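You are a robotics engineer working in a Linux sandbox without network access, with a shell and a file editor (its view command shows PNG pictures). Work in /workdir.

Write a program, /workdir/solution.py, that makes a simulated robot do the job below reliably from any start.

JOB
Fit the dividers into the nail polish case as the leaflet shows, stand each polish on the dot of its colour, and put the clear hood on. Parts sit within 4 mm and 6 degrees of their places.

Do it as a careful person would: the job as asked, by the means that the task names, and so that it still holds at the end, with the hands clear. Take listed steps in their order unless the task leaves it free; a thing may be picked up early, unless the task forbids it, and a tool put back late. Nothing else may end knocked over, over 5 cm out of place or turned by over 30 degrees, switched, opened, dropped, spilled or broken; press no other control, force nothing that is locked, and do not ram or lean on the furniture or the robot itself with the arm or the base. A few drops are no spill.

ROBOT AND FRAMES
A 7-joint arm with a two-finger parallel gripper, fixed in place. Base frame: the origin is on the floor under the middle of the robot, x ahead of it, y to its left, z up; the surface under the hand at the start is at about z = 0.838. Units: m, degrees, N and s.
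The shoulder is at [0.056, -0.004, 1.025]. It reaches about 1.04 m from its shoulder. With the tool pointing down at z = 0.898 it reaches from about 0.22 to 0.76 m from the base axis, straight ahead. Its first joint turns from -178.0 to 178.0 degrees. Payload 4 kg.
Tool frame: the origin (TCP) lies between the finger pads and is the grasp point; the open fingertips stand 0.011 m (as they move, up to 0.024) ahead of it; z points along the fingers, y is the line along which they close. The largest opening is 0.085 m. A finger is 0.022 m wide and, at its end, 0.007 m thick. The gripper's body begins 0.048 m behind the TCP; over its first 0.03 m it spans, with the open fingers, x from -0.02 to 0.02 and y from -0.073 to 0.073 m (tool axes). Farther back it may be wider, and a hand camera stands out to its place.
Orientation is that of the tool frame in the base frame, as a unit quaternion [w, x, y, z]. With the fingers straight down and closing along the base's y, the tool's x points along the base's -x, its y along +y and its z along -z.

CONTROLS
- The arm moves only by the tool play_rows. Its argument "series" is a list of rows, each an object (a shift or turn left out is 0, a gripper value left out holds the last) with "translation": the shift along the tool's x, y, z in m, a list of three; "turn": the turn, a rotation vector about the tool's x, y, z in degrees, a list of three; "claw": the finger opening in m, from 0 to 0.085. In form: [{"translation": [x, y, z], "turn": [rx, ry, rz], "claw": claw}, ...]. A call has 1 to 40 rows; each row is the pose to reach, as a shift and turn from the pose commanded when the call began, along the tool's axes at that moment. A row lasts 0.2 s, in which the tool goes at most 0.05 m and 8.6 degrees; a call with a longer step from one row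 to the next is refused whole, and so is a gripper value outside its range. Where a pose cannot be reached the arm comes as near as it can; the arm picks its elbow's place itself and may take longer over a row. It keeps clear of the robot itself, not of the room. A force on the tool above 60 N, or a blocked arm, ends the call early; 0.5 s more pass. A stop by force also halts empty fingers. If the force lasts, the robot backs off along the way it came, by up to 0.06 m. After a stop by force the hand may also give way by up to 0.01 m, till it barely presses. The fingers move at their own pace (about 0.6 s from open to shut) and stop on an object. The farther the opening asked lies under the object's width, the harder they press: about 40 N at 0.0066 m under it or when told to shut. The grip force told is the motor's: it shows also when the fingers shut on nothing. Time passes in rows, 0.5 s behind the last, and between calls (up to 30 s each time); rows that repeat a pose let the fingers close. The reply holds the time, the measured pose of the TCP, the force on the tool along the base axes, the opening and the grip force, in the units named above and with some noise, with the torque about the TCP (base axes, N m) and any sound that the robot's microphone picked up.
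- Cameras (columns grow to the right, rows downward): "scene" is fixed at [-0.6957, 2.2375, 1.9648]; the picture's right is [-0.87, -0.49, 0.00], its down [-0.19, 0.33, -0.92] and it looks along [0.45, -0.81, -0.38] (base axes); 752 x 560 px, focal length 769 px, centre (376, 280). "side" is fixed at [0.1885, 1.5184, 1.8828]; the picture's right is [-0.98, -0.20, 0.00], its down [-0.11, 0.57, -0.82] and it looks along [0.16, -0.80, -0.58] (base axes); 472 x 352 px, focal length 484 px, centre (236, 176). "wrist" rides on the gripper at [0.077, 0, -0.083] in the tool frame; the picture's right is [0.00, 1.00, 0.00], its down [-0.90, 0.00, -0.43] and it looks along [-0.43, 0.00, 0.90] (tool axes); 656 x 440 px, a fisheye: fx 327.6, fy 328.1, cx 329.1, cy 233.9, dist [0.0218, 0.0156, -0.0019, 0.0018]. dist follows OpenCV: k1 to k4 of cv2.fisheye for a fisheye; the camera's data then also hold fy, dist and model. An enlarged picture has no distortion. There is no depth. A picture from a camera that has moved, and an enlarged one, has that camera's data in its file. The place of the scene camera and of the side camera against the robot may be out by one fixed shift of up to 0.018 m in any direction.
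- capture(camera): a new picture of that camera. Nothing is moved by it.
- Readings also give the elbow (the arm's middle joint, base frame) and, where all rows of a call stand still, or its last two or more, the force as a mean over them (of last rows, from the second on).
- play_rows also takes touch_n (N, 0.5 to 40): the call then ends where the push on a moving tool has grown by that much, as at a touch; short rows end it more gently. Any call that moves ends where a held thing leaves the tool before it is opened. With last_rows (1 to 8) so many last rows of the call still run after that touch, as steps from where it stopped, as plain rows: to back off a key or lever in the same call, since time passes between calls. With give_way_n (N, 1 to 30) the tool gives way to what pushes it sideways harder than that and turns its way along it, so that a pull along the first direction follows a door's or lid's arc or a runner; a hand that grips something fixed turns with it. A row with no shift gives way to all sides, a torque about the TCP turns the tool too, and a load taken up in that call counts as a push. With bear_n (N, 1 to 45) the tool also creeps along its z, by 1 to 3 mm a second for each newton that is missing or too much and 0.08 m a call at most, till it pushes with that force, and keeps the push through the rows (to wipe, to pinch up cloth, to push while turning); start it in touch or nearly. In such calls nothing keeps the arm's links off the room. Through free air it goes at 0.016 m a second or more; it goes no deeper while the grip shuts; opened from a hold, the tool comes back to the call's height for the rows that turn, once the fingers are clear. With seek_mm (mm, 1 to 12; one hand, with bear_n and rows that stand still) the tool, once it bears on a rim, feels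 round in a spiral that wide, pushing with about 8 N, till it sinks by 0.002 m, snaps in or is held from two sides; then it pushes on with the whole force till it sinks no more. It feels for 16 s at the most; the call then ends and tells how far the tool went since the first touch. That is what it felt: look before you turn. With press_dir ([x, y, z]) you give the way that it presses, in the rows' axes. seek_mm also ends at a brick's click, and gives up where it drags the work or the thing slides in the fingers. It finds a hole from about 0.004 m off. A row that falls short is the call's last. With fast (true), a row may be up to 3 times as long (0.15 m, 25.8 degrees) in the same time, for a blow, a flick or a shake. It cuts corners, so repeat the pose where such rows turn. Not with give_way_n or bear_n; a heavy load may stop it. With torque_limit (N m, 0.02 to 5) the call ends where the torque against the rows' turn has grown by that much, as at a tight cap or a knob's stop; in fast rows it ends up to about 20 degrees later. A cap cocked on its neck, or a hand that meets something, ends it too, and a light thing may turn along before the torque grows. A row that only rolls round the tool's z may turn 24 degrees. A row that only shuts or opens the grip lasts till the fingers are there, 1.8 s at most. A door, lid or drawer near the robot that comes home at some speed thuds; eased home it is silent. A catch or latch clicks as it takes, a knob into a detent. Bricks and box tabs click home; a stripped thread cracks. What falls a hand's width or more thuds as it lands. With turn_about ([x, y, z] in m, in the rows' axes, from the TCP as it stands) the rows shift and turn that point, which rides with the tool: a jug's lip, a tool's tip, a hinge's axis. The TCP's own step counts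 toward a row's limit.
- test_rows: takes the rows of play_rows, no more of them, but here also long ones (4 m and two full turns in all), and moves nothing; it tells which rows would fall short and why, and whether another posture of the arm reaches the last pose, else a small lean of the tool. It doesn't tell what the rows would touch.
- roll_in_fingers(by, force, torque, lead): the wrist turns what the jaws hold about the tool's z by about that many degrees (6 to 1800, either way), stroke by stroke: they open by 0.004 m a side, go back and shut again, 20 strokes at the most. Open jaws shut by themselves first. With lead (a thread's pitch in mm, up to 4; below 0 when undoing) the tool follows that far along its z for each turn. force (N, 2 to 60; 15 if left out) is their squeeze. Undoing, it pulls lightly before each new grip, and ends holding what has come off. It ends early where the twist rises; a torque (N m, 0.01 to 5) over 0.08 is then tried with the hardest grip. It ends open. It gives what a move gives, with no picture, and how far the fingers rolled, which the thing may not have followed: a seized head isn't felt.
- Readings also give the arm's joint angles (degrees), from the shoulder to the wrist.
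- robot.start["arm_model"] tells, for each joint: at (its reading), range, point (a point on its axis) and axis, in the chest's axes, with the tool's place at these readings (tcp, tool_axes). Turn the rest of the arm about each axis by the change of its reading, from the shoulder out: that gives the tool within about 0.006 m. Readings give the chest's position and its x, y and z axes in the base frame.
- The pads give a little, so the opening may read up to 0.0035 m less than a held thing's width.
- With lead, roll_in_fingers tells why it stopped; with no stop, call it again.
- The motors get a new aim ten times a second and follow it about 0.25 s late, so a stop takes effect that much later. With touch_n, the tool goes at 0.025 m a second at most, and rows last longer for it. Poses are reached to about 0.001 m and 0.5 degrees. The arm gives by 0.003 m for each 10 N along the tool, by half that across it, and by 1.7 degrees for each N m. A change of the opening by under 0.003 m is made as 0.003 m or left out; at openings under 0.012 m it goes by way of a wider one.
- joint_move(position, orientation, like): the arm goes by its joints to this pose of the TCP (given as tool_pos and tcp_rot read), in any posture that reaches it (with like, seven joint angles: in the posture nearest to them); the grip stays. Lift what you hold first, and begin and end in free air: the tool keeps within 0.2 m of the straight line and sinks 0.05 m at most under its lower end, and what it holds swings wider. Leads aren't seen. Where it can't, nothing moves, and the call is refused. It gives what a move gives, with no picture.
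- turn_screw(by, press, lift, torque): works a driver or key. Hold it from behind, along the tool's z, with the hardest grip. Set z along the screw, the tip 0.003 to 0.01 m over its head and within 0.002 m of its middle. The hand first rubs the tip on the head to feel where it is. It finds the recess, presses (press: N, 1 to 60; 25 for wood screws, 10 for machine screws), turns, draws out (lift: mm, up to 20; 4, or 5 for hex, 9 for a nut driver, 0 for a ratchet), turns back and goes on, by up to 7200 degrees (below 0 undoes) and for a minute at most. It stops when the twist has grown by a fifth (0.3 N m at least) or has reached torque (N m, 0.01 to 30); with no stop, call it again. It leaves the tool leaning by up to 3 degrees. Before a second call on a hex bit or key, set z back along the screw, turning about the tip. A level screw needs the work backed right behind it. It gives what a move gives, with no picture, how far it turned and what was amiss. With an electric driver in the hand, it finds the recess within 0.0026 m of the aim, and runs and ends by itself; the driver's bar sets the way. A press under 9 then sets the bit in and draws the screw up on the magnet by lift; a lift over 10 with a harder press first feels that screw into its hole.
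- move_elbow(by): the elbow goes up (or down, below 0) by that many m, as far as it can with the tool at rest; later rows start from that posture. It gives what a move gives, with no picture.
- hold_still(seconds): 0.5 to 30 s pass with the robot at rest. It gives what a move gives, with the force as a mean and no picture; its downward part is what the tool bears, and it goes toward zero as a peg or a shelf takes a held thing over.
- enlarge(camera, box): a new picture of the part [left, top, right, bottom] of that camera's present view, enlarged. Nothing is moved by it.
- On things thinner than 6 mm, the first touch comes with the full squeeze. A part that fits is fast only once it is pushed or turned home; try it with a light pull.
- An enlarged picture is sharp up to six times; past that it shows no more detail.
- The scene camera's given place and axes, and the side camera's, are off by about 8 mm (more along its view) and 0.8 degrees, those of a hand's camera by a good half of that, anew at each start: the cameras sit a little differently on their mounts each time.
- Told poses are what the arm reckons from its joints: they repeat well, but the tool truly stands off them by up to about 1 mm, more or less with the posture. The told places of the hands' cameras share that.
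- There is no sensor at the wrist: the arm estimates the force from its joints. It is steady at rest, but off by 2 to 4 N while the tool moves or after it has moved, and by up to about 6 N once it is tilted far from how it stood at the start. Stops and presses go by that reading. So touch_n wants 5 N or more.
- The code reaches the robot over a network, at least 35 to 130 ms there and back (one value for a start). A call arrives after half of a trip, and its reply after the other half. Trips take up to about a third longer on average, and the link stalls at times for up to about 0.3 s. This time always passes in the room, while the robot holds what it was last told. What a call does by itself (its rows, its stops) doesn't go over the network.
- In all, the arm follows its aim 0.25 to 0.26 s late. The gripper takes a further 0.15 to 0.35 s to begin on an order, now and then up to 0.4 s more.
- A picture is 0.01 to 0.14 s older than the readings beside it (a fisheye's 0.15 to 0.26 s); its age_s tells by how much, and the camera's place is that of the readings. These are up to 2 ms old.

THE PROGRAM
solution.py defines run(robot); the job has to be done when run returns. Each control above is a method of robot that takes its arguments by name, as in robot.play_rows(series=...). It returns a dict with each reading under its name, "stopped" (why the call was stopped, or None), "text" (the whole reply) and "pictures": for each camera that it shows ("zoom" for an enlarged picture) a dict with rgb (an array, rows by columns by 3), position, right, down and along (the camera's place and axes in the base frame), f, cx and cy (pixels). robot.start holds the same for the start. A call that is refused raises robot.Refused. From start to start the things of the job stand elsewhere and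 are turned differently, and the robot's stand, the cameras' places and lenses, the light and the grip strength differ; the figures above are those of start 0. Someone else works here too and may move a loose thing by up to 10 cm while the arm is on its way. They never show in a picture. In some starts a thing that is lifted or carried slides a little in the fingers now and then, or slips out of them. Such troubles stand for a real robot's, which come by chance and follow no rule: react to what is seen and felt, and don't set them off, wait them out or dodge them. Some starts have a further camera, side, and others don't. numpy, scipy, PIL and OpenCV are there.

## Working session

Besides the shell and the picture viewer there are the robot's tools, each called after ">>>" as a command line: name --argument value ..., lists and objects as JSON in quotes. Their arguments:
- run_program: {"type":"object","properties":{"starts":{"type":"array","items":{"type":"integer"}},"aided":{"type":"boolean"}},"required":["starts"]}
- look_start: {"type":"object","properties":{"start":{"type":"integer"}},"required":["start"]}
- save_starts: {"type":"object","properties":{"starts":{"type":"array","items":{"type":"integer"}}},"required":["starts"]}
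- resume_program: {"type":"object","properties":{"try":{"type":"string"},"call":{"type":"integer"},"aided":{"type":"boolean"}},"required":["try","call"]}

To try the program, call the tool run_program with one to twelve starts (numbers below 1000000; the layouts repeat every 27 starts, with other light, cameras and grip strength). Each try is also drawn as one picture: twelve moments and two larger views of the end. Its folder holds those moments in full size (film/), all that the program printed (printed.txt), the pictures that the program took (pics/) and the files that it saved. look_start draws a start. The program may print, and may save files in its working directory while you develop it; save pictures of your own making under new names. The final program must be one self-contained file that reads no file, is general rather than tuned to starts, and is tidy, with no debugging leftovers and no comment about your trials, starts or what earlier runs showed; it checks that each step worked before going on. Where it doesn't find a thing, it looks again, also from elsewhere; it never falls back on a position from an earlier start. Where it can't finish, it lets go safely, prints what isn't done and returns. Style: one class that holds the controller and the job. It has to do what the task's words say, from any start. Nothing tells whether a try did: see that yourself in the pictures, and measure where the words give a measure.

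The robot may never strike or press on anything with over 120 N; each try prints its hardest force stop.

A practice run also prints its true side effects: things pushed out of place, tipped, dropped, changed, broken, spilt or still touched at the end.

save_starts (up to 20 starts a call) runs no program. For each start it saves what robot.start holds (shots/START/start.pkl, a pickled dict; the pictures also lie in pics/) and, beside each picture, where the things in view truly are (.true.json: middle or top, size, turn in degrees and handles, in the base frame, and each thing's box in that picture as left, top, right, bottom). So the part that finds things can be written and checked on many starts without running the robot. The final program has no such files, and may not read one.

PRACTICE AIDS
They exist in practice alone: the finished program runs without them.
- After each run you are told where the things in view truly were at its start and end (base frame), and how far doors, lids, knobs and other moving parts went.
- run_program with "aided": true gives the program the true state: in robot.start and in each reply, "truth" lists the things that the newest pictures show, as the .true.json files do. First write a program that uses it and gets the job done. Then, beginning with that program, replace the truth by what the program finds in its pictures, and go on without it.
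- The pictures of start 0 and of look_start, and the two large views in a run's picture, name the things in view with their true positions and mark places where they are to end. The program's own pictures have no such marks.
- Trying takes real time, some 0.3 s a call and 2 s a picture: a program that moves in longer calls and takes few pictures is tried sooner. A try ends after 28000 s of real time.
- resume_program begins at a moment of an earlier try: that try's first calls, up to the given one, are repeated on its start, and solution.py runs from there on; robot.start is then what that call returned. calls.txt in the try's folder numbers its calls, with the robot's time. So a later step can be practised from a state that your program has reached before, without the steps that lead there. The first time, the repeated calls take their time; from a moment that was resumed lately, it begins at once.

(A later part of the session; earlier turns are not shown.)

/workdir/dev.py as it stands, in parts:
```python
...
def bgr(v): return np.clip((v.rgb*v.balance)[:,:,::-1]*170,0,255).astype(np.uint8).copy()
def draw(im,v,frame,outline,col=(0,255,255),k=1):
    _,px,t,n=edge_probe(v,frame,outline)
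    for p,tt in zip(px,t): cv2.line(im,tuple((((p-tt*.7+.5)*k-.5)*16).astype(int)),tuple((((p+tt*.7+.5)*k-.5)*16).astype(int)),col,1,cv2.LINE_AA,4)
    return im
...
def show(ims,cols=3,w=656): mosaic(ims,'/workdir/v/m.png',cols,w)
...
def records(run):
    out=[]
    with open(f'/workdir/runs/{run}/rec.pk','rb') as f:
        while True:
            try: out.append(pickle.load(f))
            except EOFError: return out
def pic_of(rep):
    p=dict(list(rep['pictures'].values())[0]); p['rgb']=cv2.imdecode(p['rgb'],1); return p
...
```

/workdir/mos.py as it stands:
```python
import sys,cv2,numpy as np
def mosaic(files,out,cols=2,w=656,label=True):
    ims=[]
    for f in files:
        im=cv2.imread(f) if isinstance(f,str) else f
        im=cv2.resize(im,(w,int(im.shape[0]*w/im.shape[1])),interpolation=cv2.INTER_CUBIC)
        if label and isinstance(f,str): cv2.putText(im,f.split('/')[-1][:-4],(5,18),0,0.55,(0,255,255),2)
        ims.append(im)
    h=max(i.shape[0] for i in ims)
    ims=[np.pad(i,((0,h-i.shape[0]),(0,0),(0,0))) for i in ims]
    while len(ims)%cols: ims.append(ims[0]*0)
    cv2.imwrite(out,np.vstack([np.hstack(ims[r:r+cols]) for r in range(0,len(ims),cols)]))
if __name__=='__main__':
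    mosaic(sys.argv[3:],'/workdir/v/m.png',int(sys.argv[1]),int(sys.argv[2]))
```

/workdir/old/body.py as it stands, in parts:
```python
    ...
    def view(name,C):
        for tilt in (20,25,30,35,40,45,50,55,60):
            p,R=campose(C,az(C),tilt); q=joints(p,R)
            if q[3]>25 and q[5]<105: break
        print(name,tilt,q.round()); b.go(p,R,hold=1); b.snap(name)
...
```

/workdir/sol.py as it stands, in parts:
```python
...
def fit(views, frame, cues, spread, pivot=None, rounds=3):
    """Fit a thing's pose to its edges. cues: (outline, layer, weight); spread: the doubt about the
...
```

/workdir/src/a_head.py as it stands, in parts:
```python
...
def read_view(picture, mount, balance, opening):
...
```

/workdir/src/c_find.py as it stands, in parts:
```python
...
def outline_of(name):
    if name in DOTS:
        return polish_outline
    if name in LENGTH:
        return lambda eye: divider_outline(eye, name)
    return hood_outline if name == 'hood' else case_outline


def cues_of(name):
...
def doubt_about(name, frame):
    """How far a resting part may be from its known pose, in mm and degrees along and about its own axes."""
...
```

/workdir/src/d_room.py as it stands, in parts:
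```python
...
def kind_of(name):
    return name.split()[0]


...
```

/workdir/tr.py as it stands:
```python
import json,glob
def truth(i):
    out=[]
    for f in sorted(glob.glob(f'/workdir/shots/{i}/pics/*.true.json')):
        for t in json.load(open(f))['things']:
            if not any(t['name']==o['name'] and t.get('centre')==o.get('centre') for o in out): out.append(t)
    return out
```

```bash
cd /workdir; cp solution.py good_014.py; grep -v "play\|route" runs/014_start0/log.txt | cut -c1-150; echo; grep -v "route\|candid" runs/014_start22/log.txt | tail -n +38 | cut -c1-190 | head -50
```

```text
[4] case 0.0 1.0427 [ 587.3 -106.6  850. ] yaw -91.4 tilt [-0. -0.]
[23] mount [-1.41  0.78  2.4 ] [-0.25 -0.61 -0.13] [583.4 -99.7 850.1] yaw -91.2 tilt [0. 0.] row [603.4 -99.7 838. ] yaw -90.0 tilt [0. 0.]
[25]    straighten [35.  8. -3. 79.  1. 73. -0.]
[36]    straighten [-41.  14.   2.  72.  -0.  74.   1.]
[53] hood 0.7738 [ 528.6 -446.1  844.9] yaw 83.9 tilt [ 0. -0.]
[53] grey [np.float64(0.95), np.float64(0.88), np.float64(0.45), np.float64(0.0)]
[53] brown [np.float64(0.8), np.float64(0.49), np.float64(0.1), np.float64(0.04)]
[53] candidate teal 0.4347 [531.1  98.1 844.2] yaw -0.0 tilt [-0.  0.]
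[53] candidate blue 0.6552 [484.3 276.1 852.1] yaw 86.6 tilt [ -3.4 -57.2]
[53] candidate purple 0.4667 [681.9  77.3 844.4] yaw -0.0 tilt [-0. -0.]
[53] candidate green 0.4073 [598.5 134.1 844.4] yaw -0.0 tilt [0. 0.]
[53] candidate white 0.498 [674.  156.3 847.5] yaw -0.0 tilt [0. 0.]
[59]   inspected 0.3255 [673.9 155.8 845.9] yaw -0.0 tilt [ 0. -0.]
[59] candidate pink 0.3355 [595.4 189.1 845.1] yaw -0.0 tilt [ 0. -0.]
[59] candidate yellow 0.6027 [492.6 219.4 851.4] yaw 89.4 tilt [ -0.6 -57.3]
[59] candidate orange 0.6326 [595.6  56.7 844.8] yaw 0.0 tilt [0. 0.]
[59] candidate red 0.5301 [487.5 158.8 850.8] yaw 90.1 tilt [  0.1 -57.3]
[59] PLAN grey 1 seat m23.6 e2.87 w4 lean 0>0 q7 18>-80
[61] again grey 1 0.9363 0.3982 d[-0.7  0.8  0. ] r[-0.3 -0.   0.1] [ 552.5 -233.1  846.1] yaw 173.6 tilt [ 0.1 -0. ]
[65] in hand grey 1 0.8474 d[-0.2  0.4 -0.5] r[ 0.  -0.6  0.2]
[68] in hand grey 1 0.8728 d[-0.6  0.4  0.8] r[ 0.  -0.1  0.3]
[70] case again 0.9624 d[ 0.6 -0.2 -0. ] r[ 0.   0.  -0.1]
[71] in hand grey 1 0.8338 d[-0.   0.1 -0.4] r[ 0.  -0.1  0. ]
[74] lowered 0.0002 stopped in row 23: the force on the tool changed by as much as was asked; the commanded pose now lies on the row's line, as far al
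[78] case again 0.964 d[-0.2  0.1 -0. ] r[ 0.  0. -0.]
[79] again grey 1 0.9115 0.128 d[ 0.   0.4 -0. ] r[ 0.3 -0.   0.1] [ 603.7 -100.6  850.1] yaw -91.2 tilt [-0.  -0.3]
[79] PLAN grey 2 seat m23.6 e2.72 w4 lean 1>0 q7 22>-80
[81] again grey 2 0.9174 0.3605 d[-0.4  0.3  0. ] r[-0.4  0.  -0.2] [ 548.2 -271.1  846. ] yaw 173.7 tilt [-0.4  0. ]
[85] in hand grey 2 0.8207 d[0.1 0.3 0.4] r[0.  0.7 0.1]
[88] in hand grey 2 0.8667 d[-0.4  0.1 -0.1] r[ 0.  -0.6  0.1]
[90] case again 0.9527 d[-0.1 -0.4 -0. ] r[0. 0. 0.]
[91] in hand grey 2 0.8542 d[-0.3  0.4  0.4] r[ 0.  -0.2  0.3]
[94] lowered -0.0006 stopped in row 23: the force on the tool changed by as much as was asked; the commanded pose now lies on the row's line, as far a
[98] case again 0.901 d[ 0.2  0.1 -0. ] r[-0. -0. -0.]
[99] again grey 2 0.9138 0.1591 d[-0.   0.6 -0. ] r[ 0.2 -0.  -0.1] [563.6 -99.8 850.1] yaw -91.3 tilt [-0.  -0.2]
[99] PLAN brown 1 seat m23.1 e1.19 w4 lean 1>0 q7 25>12
[101] again brown 1 0.9011 0.3988 d[ 1.   1.4 -0. ] r[ 0.   0.  -0.1] [ 542.6 -309.2  846. ] yaw 173.6 tilt [-0.9  0.1]
[105] in hand brown 1 0.8415 d[ 0.4  0.3 -0. ] r[-0.   0.4  0.2]
[108] in hand brown 1 0.881 d[0.5 0.3 0.3] r[0.  1.1 0.2]
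[110] case again 0.828 d[-0.2  0.7 -0. ] r[-0. -0.  0.]
[111] in hand brown 1 0.881 d[ 0.7  0.4 -0. ] r[-0.   1.2  0.3]
[114] lowered 0.0311 stopped in row 8: the force on the tool changed by as much as was asked; the commanded pose now lies on the row's line, as far al
[116] case again 0.8478 d[ 0. -0. -0.] r[-0. -0.  0.]
[117] in hand brown 1 0.881 d[ 0.4  0.3 -0.2] r[-0.   1.2  0.2]
[120] lowered 0.0319 stopped in row 8: the force on the tool changed by as much as was asked; the commanded pose now lies on the row's line, as far al
[122] case again 0.8712 d[-0.2 -0.4 -0. ] r[-0. -0. -0.]
[123] in hand brown 1 0.881 d[ 0.3  0.2 -0. ] r[0.  1.3 0.1]
[126] lowered 0.0329 stopped in row 7: the force on the tool changed by as much as was asked; the commanded pose now lies on the row's line, as far al
[128] case again 0.8471 d[ 0.1  0.2 -0. ] r[-0. -0.  0.]
[129] in hand brown 1 0.881 d[ 0.2  0.3 -0. ] r[0.  1.3 0.1]
[132] lowered 0.0 stopped in row 23: the force on the tool changed by as much as was asked; the commanded pose now lies on the row's line, as far alon
[136] case again 0.8606 d[ 0.2  0.2 -0. ] r[-0.  0. -0.]
[137] again brown 1 0.8861 0.6734 d[-0.4  0.7  0. ] r[ 0.3  0.  -0.1] [ 582.7 -122.4  850.1] yaw -1.3 tilt [ 0.3 -0. ]
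[137] PLAN hood [ 345.4 -447.7  838. ] yaw 83.9 tilt [0. 0.] m21.6 e3.00 w24 lean 10>10 q7 -8>7
[139] again hood 0.8139 0.2334 d[0.2 0.4 0.1] r[ 0.  -0.  -0.2] [ 528.2 -445.9  845. ] yaw 83.6 tilt [ 0. -0.]
[143] in hand hood 0.8469 d[-0.7  0.1 -1.4] r[-0.   0.5 -0. ]
[146] in hand hood 0.7791 d[-0.2  0.1 -1. ] r[-0.   0.2  0.1]
[148] in hand hood 0.8179 d[-1.1  0.3 -1.4] r[-0.1  0.7 -0. ]
[150] lowered -0.0008 None
[154] again hood 0.8144 0.142 d[-0.3  0.4  0. ] r[-0.  -0.  -0.1] [ 344.9 -448.   838. ] yaw 83.8 tilt [ 0. -0.]
[154] PLAN brown 2 seat m23.1 e1.19 w4 lean 1>0 q7 29>7
[156] again brown 2 0.9071 0.4277 d[ 1.7  1.  -0. ] r[-0.1  0.  -0.3] [ 538.2 -347.   845.9] yaw 173.6 tilt [-0.7  0.1]
[160] in hand brown 2 0.8626 d[0.8 0.3 0.6] r[-0.   0.7  0.2]
[163] in hand brown 2 0.881 d[0.4 0.4 0.4] r[-0.   0.8  0.2]
[165] case again 0.7989 d[ 0.3  0.  -0. ] r[-0.   0.   0.1]
[166] in hand brown 2 0.881 d[1.  0.5 0.2] r[-0.   1.2  0.3]
[169] lowered 0.0322 stopped in row 7: the force on the tool changed by as much as was asked; the commanded pose now lies on the row's line, as far al
[171] case again 0.8204 d[-0.4  0.3 -0. ] r[-0.   0.   0.5]
[172] in hand brown 2 0.881 d[ 0.7  0.4 -0. ] r[-0.   1.1  0.3]
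[175] lowered 0.0322 stopped in row 7: the force on the tool changed by as much as was asked; the commanded pose now lies on the row's line, as far al
[177] case again 0.8387 d[ 0.1 -0.3 -0. ] r[-0.   0.  -0.5]
[178] in hand brown 2 0.881 d[ 0.8  0.4 -0. ] r[-0.   1.1  0.3]
[181] lowered 0.0334 stopped in row 7: the force on the tool changed by as much as was asked; the commanded pose now lies on the row's line, as far al
[183] case again 0.7432 d[-0.  -0.1 -0. ] r[-0.  0.  0.]
[184] in hand brown 2 0.881 d[0.6 0.1 0.1] r[0.  1.3 0.1]
[187] lowered -0.0001 stopped in row 23: the force on the tool changed by as much as was asked; the commanded pose now lies on the row's line, as far 
[191] case again 0.7065 d[-0.   0.2 -0. ] r[-0.  0. -0.]
[192] again brown 2 0.8798 0.6755 d[-0.4  0.2  0. ] r[0.2 0.  0.2] [583.7 -76.9 850.1] yaw -0.9 tilt [0.2 0. ]
[192] PLAN teal seat m24.6 e2.38 w16 lean 0>0 q7 3>-1
[194] again teal 0.6796 0.5293 d[ 0.2 -0.6  0. ] r[ 0. -0. -0.] [531.2  97.5 846. ] yaw -0.0 tilt [ 0. -0.]
[198] in hand teal 0.4344 d[-0.  -0.  -0.2] r[0.  0.3 0. ]
[201] in hand teal 0.4594 d[-0.1 -0.  -0.2] r[0.  0.2 0. ]
[203] case again 0.7542 d[ 0.2 -0.1 -0. ] r[-0.   0.   0.2]
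[204] in hand teal 0.6501 d[ 0.   0.  -0.3] r[ 0.   0.8 -0. ]
[207] lowered -0.0002 None
[211] case again 0.7748 d[-0.6 -0.1 -0. ] r[-0.   0.  -0.2]
[212] again teal 0.6716 0.6041 d[-0.3  0.6 -0. ] r[-0.  0. -0.] [ 623.2 -146.1  850.1] yaw -91.1 tilt [0. 0.]
[212] PLAN blue seat m20.4 e2.16 w16 lean 30>60 q7 -111>37
[214] again blue 0.7679 0.6598 d[-1.2  0.   0.3] r[-0. -0. -0.] [483.9 274.9 852.7] yaw 86.7 tilt [ -3.3 -57.2]
[218] in hand blue 0.5933 d[ 0.  -0.2  1. ] r[ 0.  -0.3 -0.1]
[221] in hand blue 0.7032 d[-0.  -0.1  1. ] r[ 0.  -0.7 -0.1]
[223] case again 0.752 d[-0.5  0.1 -0. ] r[-0.  -0.  -0.3]
[224] in hand blue 0.6942 d[-0.2 -0.1  0.6] r[ 0.  -0.7 -0.1]
[227] lowered 0.0002 None
[231] case again 0.6241 d[ 0.2  0.4 -0. ] r[ 0.   0.  -0.1]
[232] again blue 0.6587 0.6211 d[-0.2  0.1  0. ] r[ 0. -0.  0.] [ 624.  -100.2  850.1] yaw -91.5 tilt [0. 0.]
[232] PLAN purple seat m22.3 e1.73 w16 lean 20>20 q7 -124>-57
[235] again purple 0.6819 0.5489 d[-1.2  0.2  0. ] r[-0. -0. -0.] [680.6  77.5 846. ] yaw -0.0 tilt [-0. -0.]
[239] in hand purple 0.6531 d[ 0.3 -0.   0.3] r[ 0.  0. -0.]
[242] in hand purple 0.6644 d[0.1 0.  0.2] r[-0.   0.1  0. ]
[244] case again 0.6456 d[ 0.4  0.2 -0. ] r[-0.  -0.   0.2]
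[245] in hand purple 0.61 d[0.3 0.  0.5] r[ 0.   0.4 -0. ]
[248] lowered 0.0 stopped in row 23: the force on the tool changed by as much as was asked; the commanded pose now lies on the row's line, as far alon
[252] case again 0.6976 d[-0.1 -0.3  0. ] r[-0.  -0.   0.1]
[253] again purple 0.7002 0.3471 d[0.1 0.8 0. ] r[-0. -0.  0.] [625.7 -54.7 850.1] yaw -91.2 tilt [0. 0.]
[253] PLAN green seat m24.5 e2.38 w16 lean 0>0 q7 31>0
[255] again green 0.6866 0.5319 d[-0.1 -0.4  0. ] r[ 0. -0.  0.] [598.4 133.7 846. ] yaw 0.0 tilt [ 0. -0.]
[259] in hand green 0.5056 d[-0.1  0.1 -0.4] r[-0.   0.2 -0. ]
[262] in hand green 0.48 d[-0.1 -0.  -0.3] r[0.  0.2 0. ]
[264] case again 0.8639 d[-0.3 -0.5 -0. ] r[-0.   0.   0.1]
[265] in hand green 0.6607 d[ 0.1  0.  -0.1] r[ 0.   0.7 -0. ]
[268] lowered 0.0 stopped in row 23: the force on the tool changed by as much as was asked; the commanded pose now lies on the row's line, as far alon
[272] case again 0.9159 d[ 0.3  0.  -0. ] r[-0.   0.   0.1]
[273] again green 0.6935 0.6112 d[-1.1 -0.1  0. ] r[-0.  0. -0.] [ 582.6 -144.6  850.1] yaw -91.1 tilt [0. 0.]
[273] PLAN white seat m22.0 e1.00 w16 lean 15>15 q7 93>-16
[275] again white 0.5765 0.5302 d[ 0.7  0.  -0. ] r[ 0. -0.  0.] [674.6 155.8 846. ] yaw 0.0 tilt [ 0. -0.]
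[279] in hand white 0.3824 d[ 0.1 -0.1 -0.6] r[ 0.   1.1 -0. ]
[282] in hand white 0.6447 d[0.1 0.  0.2] r[ 0.   0.6 -0. ]
[285] case again 0.7377 d[ 0.1  0.3 -0. ] r[0.  0.  0.3]
[286] in hand white 0.5657 d[ 0.5 -0.1  0.7] r[ 0.   0.3 -0. ]
[289] lowered -0.0001 stopped in row 23: the force on the tool changed by as much as was asked; the commanded pose now lies on the row's line, as far 
[293] case again 0.75 d[ 0.4 -0.3 -0. ] r[0.  0.  0.1]
[294] again white 0.593 0.4405 d[-0.1  1.4 -0. ] r[-0. -0. -0.] [ 584.8 -100.2  850.1] yaw -90.7 tilt [0. 0.]
[294] PLAN pink seat m24.6 e2.06 w16 lean 0>0 q7 25>5
[296] again pink 0.7001 0.41 d[-0.2 -0.4  0. ] r[ 0. -0. -0.] [595.1 188.7 846. ] yaw -0.0 tilt [ 0. -0.]
[300] in hand pink 0.4949 d[-0.1  0.1 -0.2] r[-0.   0.4 -0. ]
[303] in hand pink 0.5738 d[ 0.1  0.1 -0.4] r[-0.   0.2 -0. ]
[305] case again 0.8345 d[-0.2  0.5 -0. ] r[-0.  -0.  -0.4]
[306] in hand pink 0.7354 d[ 0.   0.1 -0.3] r[-0.   0.3 -0. ]
[309] lowered -0.0003 stopped in row 23: the force on the tool changed by as much as was asked; the commanded pose now lies on the row's line, as far 
[313] case again 0.8728 d[-0.2 -0.3 -0. ] r[-0. -0. -0.]
[314] again pink 0.6878 0.5157 d[-0.1  0.1  0. ] r[-0.  0. -0.] [584.7 -53.7 850.1] yaw -91.1 tilt [0. 0.]
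[314] PLAN yellow seat m20.5 e1.66 w16 lean 20>70 q7 -69>-13
[316] again yellow 0.6995 0.7347 d[-1.4  0.   0.1] r[-0.   0.4  0. ] [492.5 218.  852.7] yaw 89.0 tilt [ -1.  -57.3]
[320] in hand yellow 0.761 d[-0.4 -0.   0.7] r[ 0.  -0.6 -0. ]
[323] in hand yellow 0.8006 d[-0.3  0.   0.1] r[ 0.  -0.3 -0.1]
[326] case again 0.4579 d[ 0.3  0.2 -0. ] r[ 0. -0. -0.]
[327] in hand yellow 0.7306 d[-0.7  0.1  0.8] r[-0.  -0.2  0. ]
[330] lowered 0.0 stopped in row 23: the force on the tool changed by as much as was asked; the commanded pose now lies on the row's line, as far alon
[334] case again 0.4402 d[ 0.6  0.2 -0. ] r[ 0.  -0.   0.1]
[335] again yellow 0.7603 0.5911 d[-0.1 -0.5  0. ] r[ 0. -0. -0.] [ 542.7 -145.8  850.1] yaw -91.1 tilt [0. 0.]
[335] PLAN orange seat m24.6 e2.10 w16 lean 0>0 q7 -6>10
[338] again orange 0.8549 0.6701 d[ 0. -1.  0.] r[ 0. -0. -0.] [595.7  55.8 846. ] yaw -0.0 tilt [ 0. -0.]
[342] in hand orange 0.7329 d[-0.1  0.1 -0.4] r[-0.   0.5 -0. ]
[345] in hand orange 0.5781 d[-0.1  0.1 -0.2] r[-0.  0. -0.]
[347] case again 0.7738 d[-0.6 -0.3  0. ] r[-0.   0.  -0.2]
[348] in hand orange 0.5193 d[-0.1  0.1 -0.2] r[-0.   0.1 -0. ]
[351] lowered 0.0 stopped in row 23: the force on the tool changed by as much as was asked; the commanded pose now lies on the row's line, as far alon
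[355] case again 0.7757 d[ 0.1 -0.   0. ] r[-0.  0. -0.]
[356] again orange 0.6131 0.5508 d[0.  0.1 0. ] r[-0.  0. -0.] [543.9 -99.3 850.1] yaw -91.3 tilt [0. 0.]
[356] PLAN red seat m19.3 e1.18 w16 lean 25>70 q7 -75>19
[358] again red 0.6348 0.6764 d[-1.4  0.   0.7] r[-0.   0.2  0. ] [486.8 157.4 852.7] yaw 89.9 tilt [ -0.1 -57.3]
[362] in hand red 0.8457 d[-0.6 -0.   1.4] r[ 0.  -1.5 -0.1]
[365] in hand red 0.7995 d[-0.8  0.1  1.2] r[-0.  -1.3  0. ]
[367] case again 0.5936 d[ 2.  -0.1  0. ] r[-0.   0.  -0.2]
[368] in hand red 0.7221 d[-1.1  0.2  0.8] r[-0.  -1.   0.1]
[371] lowered -0.0001 stopped in row 23: the force on the tool changed by as much as was asked; the commanded pose now lies on the row's line, as far 
[375] case again 0.7075 d[0.2 3.3 0. ] r[ 0.  -0.   0.1]
[376] again red 0.7597 0.5127 d[-0.4 -3.1  0. ] r[ 0. -0. -0.] [544.9 -55.1 850.1] yaw -91.4 tilt [0. 0.]
[376] PLAN hood seat m23.9 e3.00 w24 lean 0>0 q7 21>-20
[379] again hood 0.8153 0.1602 d[ 0.  -0.   0.1] r[ 0. -0.  0.] [ 344.9 -447.9  838.1] yaw 83.8 tilt [0. 0.]
[383] in hand hood 0.8139 d[-0.3  0.  -0.9] r[-0.  -0.1 -0.1]
[386] in hand hood 0.8084 d[-0.1 -0.1 -0.5] r[ 0.1  0.  -0. ]
[388] case again 0.6306 d[-1.9 -2.3 -0. ] r[ 0. -0.  0.]
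[389] in hand hood 0.8342 d[-0.  -0.  -0.8] r[ 0.  0. -0.]
[392] lowered 0.0 stopped in row 23: the force on the tool changed by as much as was asked; the commanded pose now lies on the row's line, as far alon
[396] case again 0.7662 d[ 0.  -0.1 -0. ] r[-0. -0.  0.]
[397] again hood 0.848 0.194 d[-0.5  0.   0. ] r[-0. -0. -0.] [ 584.6 -100.   850.1] yaw -91.3 tilt [0. 0.]

[59]    play 9 [ 503.9  157.8 1165.7] err [0.3 0.3 0. ] 0.3 F [0.7, 0.3, 1.2] w 0.0853 0.1 q [  2   8 -20  80   4  72  -3]  
[60]   inspected 0.4167 [515.7 170.5 846.7] yaw -0.0 tilt [-0.  0.]
[60] PLAN grey 1 seat m23.6 e2.89 w4 lean 1>0 q7 33>-73
[61]    play 18 [ 533.6 -284.   962. ] err [ 0.5  0.6 -0.3] 0.4 F [0.0, 0.6, -1.3] w 0.0443 0.0 q [-33  36  -5  71   4  72  32]  
[62] again grey 1 0.9252 0.3939 d[ 0.5 -0.1  0. ] r[0.4 0.  0.1] [ 534.1 -285.1  846.1] yaw 3.5 tilt [-1.  -0.1]
[63]    play 3 [ 534.  -284.4  947. ] err [ 0.9  0.5 -0.4] 0.1 F [-1.1, -2.5, 3.3] w 0.0184 0.1 q [-33  37  -4  72   4  70  32]  
[64]    play 13 [ 534.  -284.4  887. ] err [ 0.3 -0.3  0.2] 0.1 F [-0.5, -1.1, 3.5] w 0.0184 0.1 q [-33  41  -4  78   4  61  31]  
[65]    play 3 [ 534.1 -284.5  887. ] err [ 0.2 -0.2  0.4] 0.1 F [-0.5, -1.0, 3.7] w 0.004 26.2 q [-33  40  -4  78   4  61  31]  
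[66] in hand grey 1 0.8576 d[ 0.3  0.2 -0.2] r[0.  0.1 0.1]
[67]    play 6 [ 534.2 -284.5  907.1] err [ 0.6  0.1 -0. ] 0.1 F [-0.9, 0.3, -0.1] w 0.004 26.3 q [-33  39  -4  76   4  64  31]  
[68]    play 5 [ 534.  -284.4  962. ] err [ 0.5  0.3 -0.2] 0.1 F [-1.1, -1.1, -0.2] w 0.004 26.1 q [-33  36  -4  71   4  72  32]  
[69] in hand grey 1 0.879 d[-0.2  0.2  0.2] r[ 0.  -0.4  0.2]
[70]    play 19 [ 570.7 -149.8  966.3] err [ 0.3 -0.2  0.7] 0.2 F [1.1, -1.0, 0.1] w 0.004 26.6 q [ -7  34  17  75 -10  72 -66]  
[71] case again 0.9703 d[ 0.3 -0.7  0. ] r[-0.  0.  0.]
[72] in hand grey 1 0.753 d[0.3 0.2 0.1] r[-0.   0.1  0.2]
[73]    play 2 [ 569.9 -150.1  962.6] err [ 0.2 -0.2 -0.5] 0.3 F [1.6, -0.9, 1.8] w 0.004 26.5 q [ -7  34  17  76 -10  72 -66]  
[74]    play 8 [ 569.9 -150.1  931.3] err [ 0.1  0.4 -0.2] 0.3 F [-0.4, -0.6, 2.1] w 0.004 26.3 q [ -7  36  17  79 -11  67 -65]  
[75]    play 23 [ 569.9 -150.1  886.3] err [ 0.1 -0.2  9.4] 0.3 F [-0.4, 0.8, 3.1] w 0.004 26.4 q [ -7  38  17  82 -12  62 -64] stopped in row 22: the force on the tool changed by as much as
[75] lowered 0.0044 stopped in row 22: the force on the tool changed by as much as was asked; the commanded pose now lies on the row's line, as far along as the tool got
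[76]    play 9 [ 569.9 -150.1  966.3] err [-0.1  0.4 -0.5] 0.2 F [1.6, 0.1, 1.7] w 0.004 26.5 q [ -6  34  18  75 -10  72 -66]  
[77] case again 0.9548 d[-0.5 -0.3  0. ] r[-0.   0.  -0.1]
[78] in hand grey 1 0.7843 d[0.2 0.2 0.2] r[-0.   0.2  0.2]
[79]    play 2 [ 569.6 -149.6  962.6] err [-0.   0.8  0.1] 0.1 F [-0.2, -0.3, 1.4] w 0.004 26.3 q [ -6  34  18  76 -10  72 -66]  
[80]    play 8 [ 569.6 -149.6  931.3] err [-0.1  0.4 -0.5] 0.3 F [0.3, 1.2, 0.8] w 0.004 26.1 q [ -6  36  17  79 -11  67 -65]  
[81]    play 23 [ 569.6 -149.6  886.3] err [-0.  -0.1  9.3] 0.2 F [2.0, -0.2, 3.1] w 0.004 25.9 q [ -7  38  17  82 -12  62 -64] stopped in row 22: the force on the tool changed by as much as
[81] lowered 0.0043 stopped in row 22: the force on the tool changed by as much as was asked; the commanded pose now lies on the row's line, as far along as the tool got
[82]    play 9 [ 569.6 -149.6  966.3] err [-0.4 -0.7 -0.1] 0.3 F [0.7, 1.7, 0.7] w 0.004 25.6 q [ -6  34  18  76 -10  72 -66]  
[83] case again 0.9586 d[0.3 0.  0. ] r[-0.  0.  0.]
[84] in hand grey 1 0.7632 d[0.3 0.2 0.4] r[ 0.  -0.2  0.2]
[85]    play 2 [ 569.6 -151.4  962.6] err [-0.1  0.3 -0.1] 0.3 F [-0.5, 0.7, 1.4] w 0.004 26.6 q [ -6  34  18  76 -10  72 -66]  
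[86]    play 8 [ 569.6 -151.4  931.3] err [-0.2  0.5 -0.4] 0.3 F [-0.1, 0.4, 1.3] w 0.004 26.3 q [ -6  36  18  79 -11  67 -65]  
[87]    play 23 [ 569.6 -151.4  886.3] err [0.1 0.4 9.1] 0.3 F [-0.1, 0.8, 1.9] w 0.004 26.0 q [ -7  38  17  82 -12  62 -64] stopped in row 22: the force on the tool changed by as much as wa
[87] lowered 0.0041 stopped in row 22: the force on the tool changed by as much as was asked; the commanded pose now lies on the row's line, as far along as the tool got
[88]    play 9 [ 569.6 -151.4  966.3] err [-0.7 -0.5 -0.2] 0.3 F [-1.2, 1.1, 0.8] w 0.004 25.9 q [ -7  34  18  75 -11  72 -65]  
[89] case again 0.9675 d[-0.2 -0.1  0. ] r[-0.   0.  -0.2]
[90] in hand grey 1 0.7773 d[0.3 0.2 0.1] r[ 0.  -0.   0.2]
[91]    play 2 [ 569.5 -148.2  962.6] err [-0.7 -0.3  0.3] 0.5 F [0.0, 0.0, 2.0] w 0.004 25.6 q [ -6  34  18  76 -11  72 -65]  
[92]    play 8 [ 569.5 -148.2  931.3] err [-0.4 -0.3 -0.6] 0.2 F [0.6, 0.8, 1.0] w 0.004 26.4 q [ -6  36  18  79 -11  67 -65]  
[93]    play 23 [ 569.5 -148.2  886.3] err [-0.3 -2.1 40.1] 0.5 F [0.4, -1.9, 1.1] w 0.004 26.2 q [ -6  36  18  80 -12  66 -65] stopped in row 6: the force on the tool changed by as much as 
[93] lowered 0.0351 stopped in row 6: the force on the tool changed by as much as was asked; the commanded pose now lies on the row's line, as far along as the tool got
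[94]    play 5 [ 569.5 -148.2  966.3] err [0.1 2.3 0.5] 0.3 F [-0.3, 1.2, 1.1] w 0.004 26.2 q [ -6  34  18  75 -10  72 -66]  
[95] case again 0.9722 d[ 0.  -0.1  0. ] r[-0.  0.  0.]
[96] in hand grey 1 0.7737 d[ 0.3 -0.1  0.2] r[ 0.   0.3 -0.1]
[97]    play 2 [ 570.9 -149.8  962.6] err [0.2 1.5 0. ] 0.4 F [-1.2, 0.0, 0.9] w 0.004 26.2 q [ -6  34  18  76 -10  72 -66]  
[98]    play 8 [ 570.9 -149.8  931.3] err [-0.2  1.5 -0.3] 0.5 F [1.0, 0.7, 0.2] w 0.004 25.9 q [ -6  36  18  79 -11  67 -65]  
[99]    play 23 [ 570.9 -149.8  886.3] err [-0.2  0.9 41.9] 0.5 F [-1.2, 0.9, 1.1] w 0.004 26.3 q [ -6  36  18  79 -11  67 -65] stopped in row 5: the force on the tool changed by as much as 
[99] lowered 0.0369 stopped in row 5: the force on the tool changed by as much as was asked; the commanded pose now lies on the row's line, as far along as the tool got
[100]    play 5 [ 570.9 -149.8  966.3] err [ 0.2  0.8 -0.2] 0.3 F [0.7, 0.4, 1.1] w 0.004 26.0 q [ -6  34  18  75 -10  73 -66]  
[101] case again 0.965 d[-0.3  0.1  0. ] r[-0.  0.  0.]
[102] in hand grey 1 0.7955 d[0.3 0.2 0.4] r[-0.  -0.   0.2]
```

View /workdir/runs/014_start0/film.png

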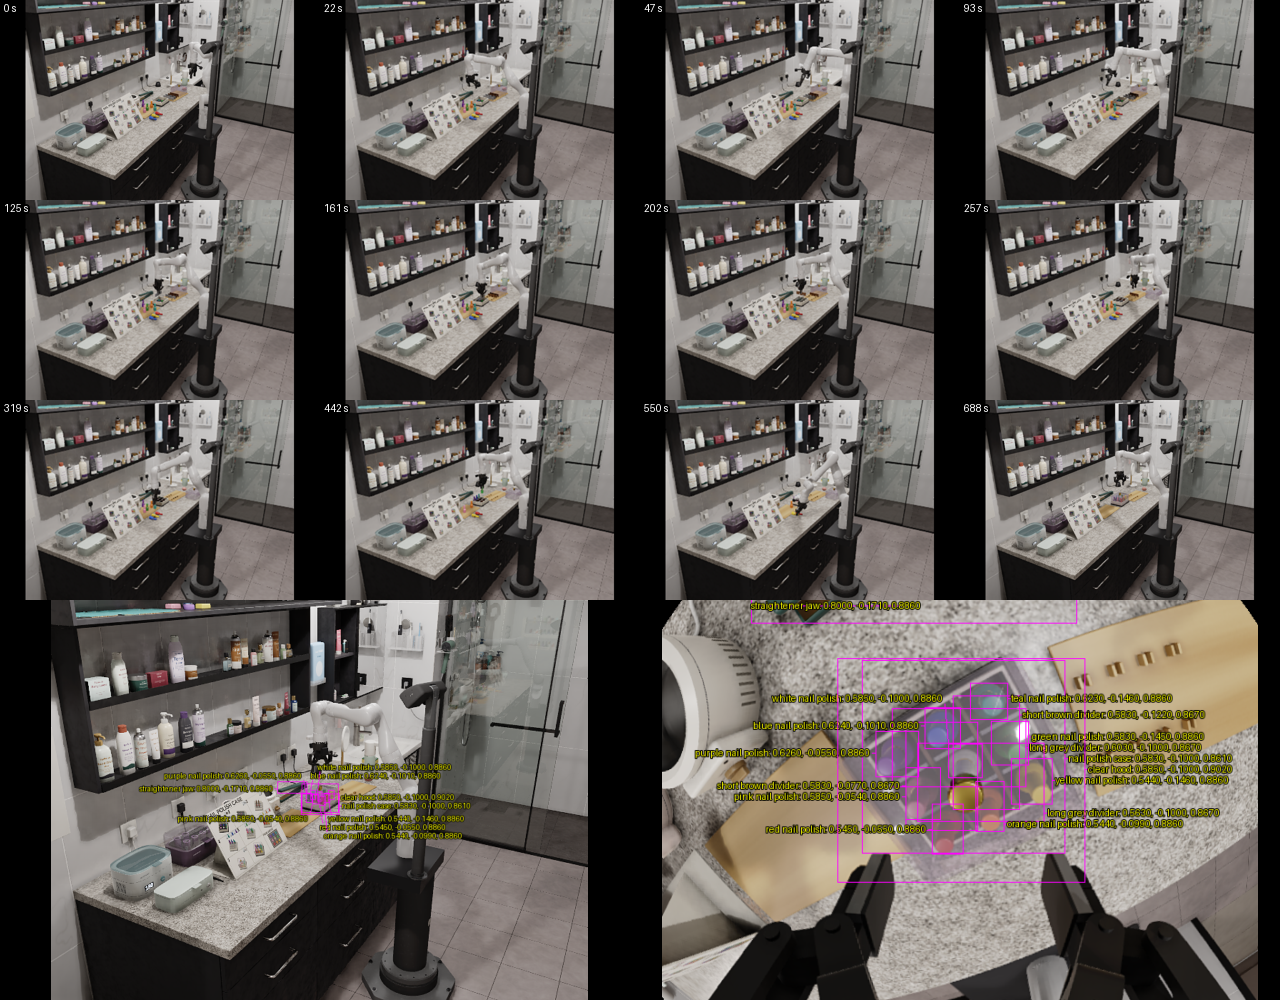

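```bash
cd /workdir && cat >> dev.py <<'EOF'
def job(run):
    room,th,row,m,bal,n=pickle.load(open(f'/workdir/runs/{run}/room.pk','rb'))
    R=records(run); W=[]; w=.085
    for _,_,rep in R: w=rep.get('grip_width',w); W.append(w)
    return Record(room=room,th=th,row=row,m=m,bal=bal,n=n,R=R,view=lambda k:read_view(pic_of(R[k][2]),m,bal,W[k]))
EOF
python3 - <<'EOF'
import sys; sys.path.insert(0,'/workdir')
from dev import *
j=job('014_start0'); ims=[]
for k,name in ((61,'grey 1'),(101,'brown 1')):
    v=j.view(k); f,s=fit([v],j.th[name],cues_of(kind_of(name)),doubt_about(name,j.th[name]))
    ims.append(draw(bgr(v),v,f,outline_of(kind_of(name))))
for k in (71,111,110,375): ims.append(bgr(j.view(k)))
show(ims,3,600)
EOF
```

```text
(no output)
```

View /workdir/v/m.png

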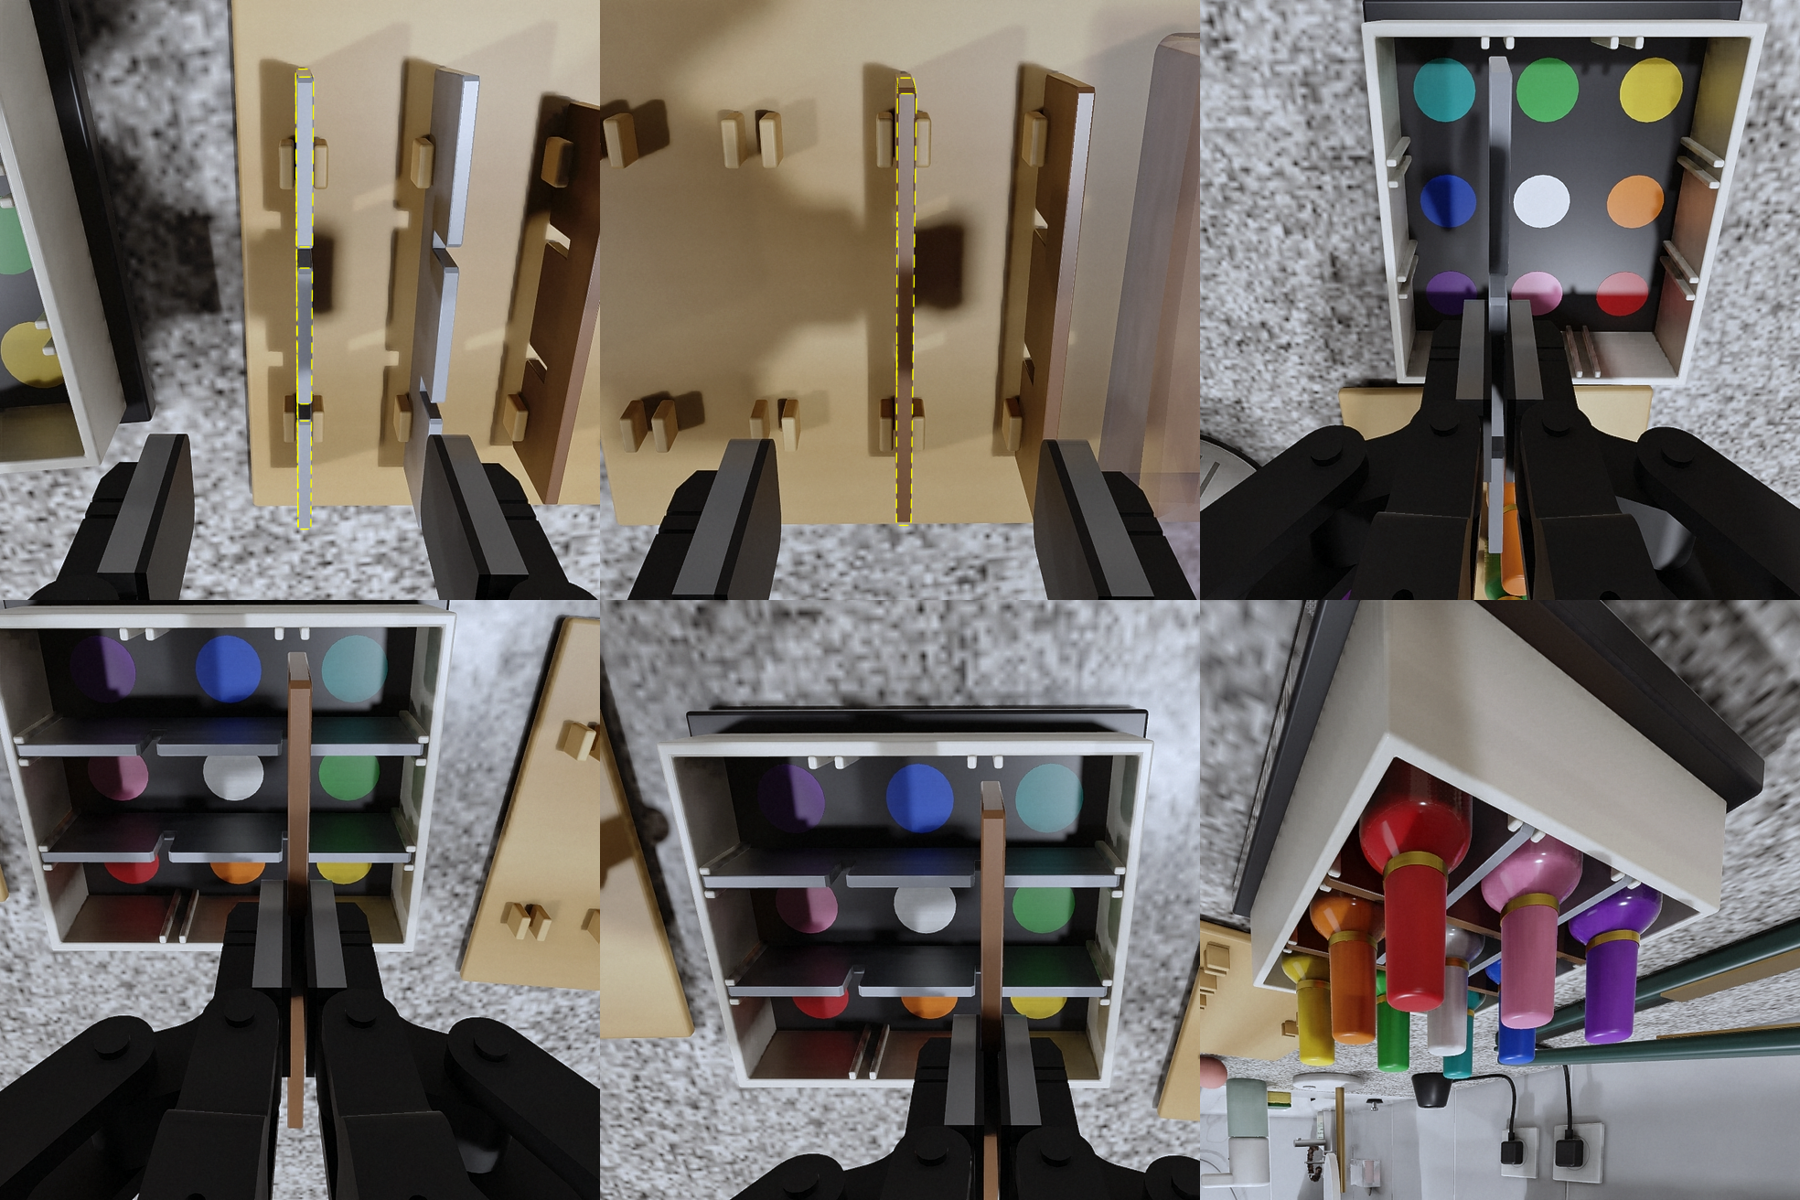

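```bash
cd /workdir && python3 - <<'EOF'
import sys; sys.path.insert(0,'/workdir')
from dev import *
j=job('014_start22')
show([bgr(j.view(k)) for k in (18,71)],2,656)
for k in (74,75,81,93,99): print(j.R[k][2]['text'][:700].replace('\n',' | '),'\n')
EOF
```

```text
t: 129.8 | tool_pos: [0.57, -0.1497, 0.9311] | tcp_rot: [0.001, 0.709, -0.705, -0.001] | contact_force: [-0.4, -0.6, 2.1] | torque: [0.2, 0.02, 0.12] | grip_width: 0.004 | grip_force: 26.3 | joint angles: [-6.7, 35.8, 16.9, 78.9, -10.6, 66.9, -65.0] | elbow: [0.305, -0.0339, 1.3649] | joints allow a turn about the tool's z of: [140.0, -290.0] | chest position: [0.0001, 0.0, 1.0247] | chest axes: [[1.0, 0.0, 0.0], [0.0, 1.0, 0.0], [0.0, 0.0, 1.0]] 

t: 134.8 | tool_pos: [0.57, -0.1503, 0.8957] | tcp_rot: [0.001, -0.706, 0.708, 0.001] | contact_force: [-0.4, 0.8, 3.1] | torque: [0.11, 0.09, 0.19] | grip_width: 0.004 | grip_force: 26.4 | joint angles: [-6.9, 38.1, 16.6, 81.9, -11.6, 61.8, -64.5] | elbow: [0.3181, -0.0368, 1.3551] | joints allow a turn about the tool's z of: [140.0, -290.0] | chest position: [0.0001, 0.0, 1.0247] | chest axes: [[1.0, 0.0, 0.0], [0.0, 1.0, 0.0], [0.0, 0.0, 1.0]] | stopped in row 22: the force on the tool changed by as much as was asked; the commanded pose now lies on the row's line, as far along as the tool got 

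t: 145.3 | tool_pos: [0.5696, -0.1497, 0.8956] | tcp_rot: [0.001, 0.708, -0.706, 0.001] | contact_force: [2.0, -0.2, 3.1] | torque: [0.23, 0.3, 0.08] | grip_width: 0.004 | grip_force: 25.9 | joint angles: [-6.6, 38.0, 16.8, 82.1, -11.5, 61.6, -64.3] | elbow: [0.318, -0.0362, 1.3551] | joints allow a turn about the tool's z of: [140.0, -290.0] | chest position: [0.0001, 0.0, 1.0247] | chest axes: [[1.0, 0.0, 0.0], [0.0, 1.0, 0.0], [0.0, 0.0, 1.0]] | stopped in row 22: the force on the tool changed by as much as was asked; the commanded pose now lies on the row's line, as far along as the tool got 

t: 163.4 | tool_pos: [0.5692, -0.1503, 0.9264] | tcp_rot: [0.003, -0.704, 0.71, 0.001] | contact_force: [0.4, -1.9, 1.1] | torque: [0.15, 0.1, 0.0] | grip_width: 0.004 | grip_force: 26.2 | joint angles: [-6.5, 36.0, 17.6, 79.6, -11.6, 66.1, -64.8] | elbow: [0.3061, -0.0342, 1.3639] | joints allow a turn about the tool's z of: [140.0, -290.0] | chest position: [0.0001, 0.0, 1.0247] | chest axes: [[1.0, 0.0, 0.0], [0.0, 1.0, 0.0], [0.0, 0.0, 1.0]] | stopped in row 6: the force on the tool changed by as much as was asked; the commanded pose now lies on the row's line, as far along as the tool got 

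t: 169.8 | tool_pos: [0.5707, -0.1489, 0.9282] | tcp_rot: [0.003, 0.708, -0.706, 0.001] | contact_force: [-1.2, 0.9, 1.1] | torque: [0.05, 0.05, 0.0] | grip_width: 0.004 | grip_force: 26.3 | joint angles: [-5.9, 36.1, 17.9, 79.0, -11.0, 66.7, -65.0] | elbow: [0.3081, -0.0312, 1.363] | joints allow a turn about the tool's z of: [140.0, -290.0] | chest position: [0.0001, 0.0, 1.0247] | chest axes: [[1.0, 0.0, 0.0], [0.0, 1.0, 0.0], [0.0, 0.0, 1.0]] | stopped in row 5: the force on the tool changed by as much as was asked; the commanded pose now lies on the row's line, as far along as the tool got 
```

View /workdir/v/m.png

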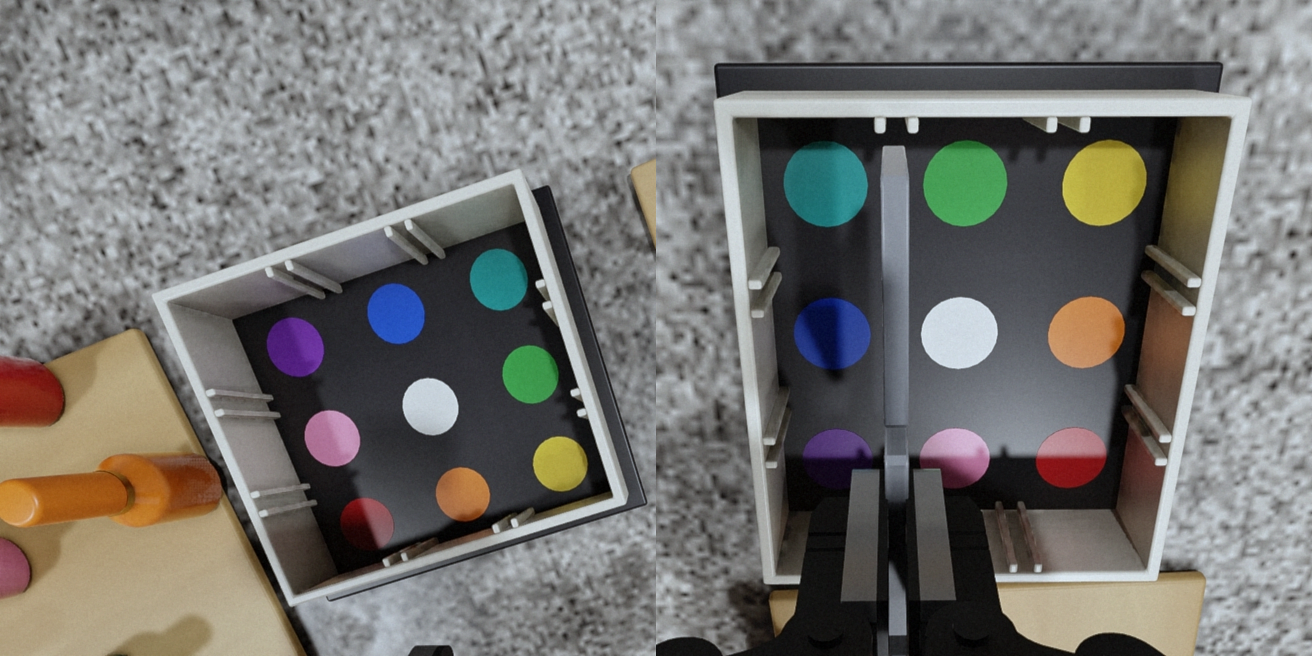

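```bash
cd /workdir && cat > solution.py <<'EOF'
def run(robot):
    def p(r): print(r['tool_pos'], r['contact_force'], r.get('mean force'), r['grip_width'], r['stopped'] and r['stopped'][:30], r.get('sound'))
    p(robot.start)
    for k in range(8):
        r=robot.play_rows(series=[{'translation':[0,0,0.001]},{'translation':[0,0,0.002]},{'translation':[0,0,0.002]},{'translation':[0,0,0.002]}]); p(r)
        if 'click' in r['text'] or 'sound' in r['text']: print(r['text'][-200:])
EOF
```

```text
(no output)
```

>>> resume_program --try "014_start22" --call 75

```text
start 22: the program ran to its end; ended at 146 s after 8 calls; force stops 0; side effects: np long is still touched; picture: runs/015_start22/film.png
truly, at the start (base frame, m): nail polish case middle [0.55, -0.15, 0.861], turned -90.0 degrees; long grey divider middle [0.533, -0.285, 0.863], turned 3.0 degrees; short brown divider middle [0.537, -0.361, 0.863], turned 3.0 degrees; long grey divider middle [0.535, -0.323, 0.863], turned 3.0 degrees; short brown divider middle [0.54, -0.399, 0.863], turned 3.0 degrees; blue nail polish middle [0.47, 0.101, 0.882], turned 129.0 degrees; yellow nail polish middle [0.461, 0.234, 0.882], turned -151.0 degrees; pink nail polish middle [0.542, 0.068, 0.882], turned -151.0 degrees; teal nail polish middle [0.473, 0.039, 0.882], turned -87.0 degrees; red nail polish middle [0.607, 0.016, 0.882], turned -110.0 degrees; white nail polish middle [0.516, 0.17, 0.882], turned -46.0 degrees; purple nail polish middle [0.596, 0.144, 0.882], turned 153.0 degrees; orange nail polish middle [0.551, -0.033, 0.882], turned 107.0 degrees; green nail polish middle [0.607, 0.209, 0.882], turned -166.0 degrees; clear hood middle [0.545, -0.499, 0.898], turned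 -87.0 degrees; divider board middle [0.541, -0.421, 0.848], turned -87.0 degrees
truly, at the end (base frame, m): nail polish case middle [0.55, -0.15, 0.861], turned -90.0 degrees; long grey divider middle [0.57, -0.15, 0.867], turned -90.0 degrees; short brown divider middle [0.537, -0.361, 0.863], turned 3.0 degrees; long grey divider middle [0.535, -0.323, 0.863], turned 3.0 degrees; short brown divider middle [0.54, -0.399, 0.863], turned 3.0 degrees; blue nail polish middle [0.47, 0.101, 0.882], turned 129.0 degrees; yellow nail polish middle [0.461, 0.234, 0.882], turned -151.0 degrees; pink nail polish middle [0.542, 0.068, 0.882], turned -151.0 degrees; teal nail polish middle [0.473, 0.039, 0.882], turned -87.0 degrees; red nail polish middle [0.607, 0.016, 0.882], turned -110.0 degrees; white nail polish middle [0.516, 0.17, 0.882], turned -46.0 degrees; purple nail polish middle [0.596, 0.144, 0.882], turned 153.0 degrees; orange nail polish middle [0.551, -0.033, 0.882], turned 107.0 degrees; clear hood middle [0.545, -0.499, 0.898], turned -87.0 degrees; straightener jaw middle [0.75, -0.221, 0.886], turned to 8.0 degrees (shut 0.0, open 8.0); hair straightener middle [0.75, -0.225, 0.848], turned -90.0 degrees
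truly, parts that move: steamer nozzle turns from 0 (shut) to 30 (open) degrees: -0 at the start, -0 to -0 on the way, -0 at the end; wax warmer dial turns from 0 (shut) to 180 (open) degrees: 0 at the start, 0 to 0 on the way, 0 at the end; straightener jaw turns from 0 (shut) to 8 (open) degrees: 8 at the start, 8 to 8 on the way, 8 at the end; make-up mirror head turns from 0 (shut) to 25 (open) degrees: 0 at the start, 0 to 0 on the way, 0 at the end
[0.5699, -0.1503, 0.8954] [-0.4, 0.8, 3.1] None 0.004 stopped in row 22: the force o None
[0.5706, -0.1504, 0.8955] [-0.2, -0.1, 5.9] [-0.03, 0.46, 6.79] 0.004 None None
[0.5705, -0.1503, 0.8955] [-1.0, -0.3, 10.0] [-1.09, -0.54, 10.11] 0.004 None None
[0.5706, -0.1503, 0.8955] [-1.9, -0.5, 13.5] [-1.86, -0.31, 13.33] 0.004 None None
[0.5705, -0.1503, 0.8955] [-1.6, 0.5, 16.3] [-1.64, 0.51, 16.41] 0.004 None None
[0.5705, -0.1503, 0.8955] [-2.6, 0.9, 19.6] [-2.73, 0.87, 19.72] 0.004 None None
[0.5706, -0.1503, 0.8954] [-3.7, 1.3, 23.0] [-3.79, 1.23, 22.99] 0.004 None None
[0.5706, -0.1503, 0.8954] [-4.9, 1.6, 26.2] [-4.85, 1.61, 26.26] 0.004 None None
[0.5706, -0.1503, 0.8954] [-5.9, 1.9, 29.4] [-5.95, 1.93, 29.48] 0.004 None None
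```

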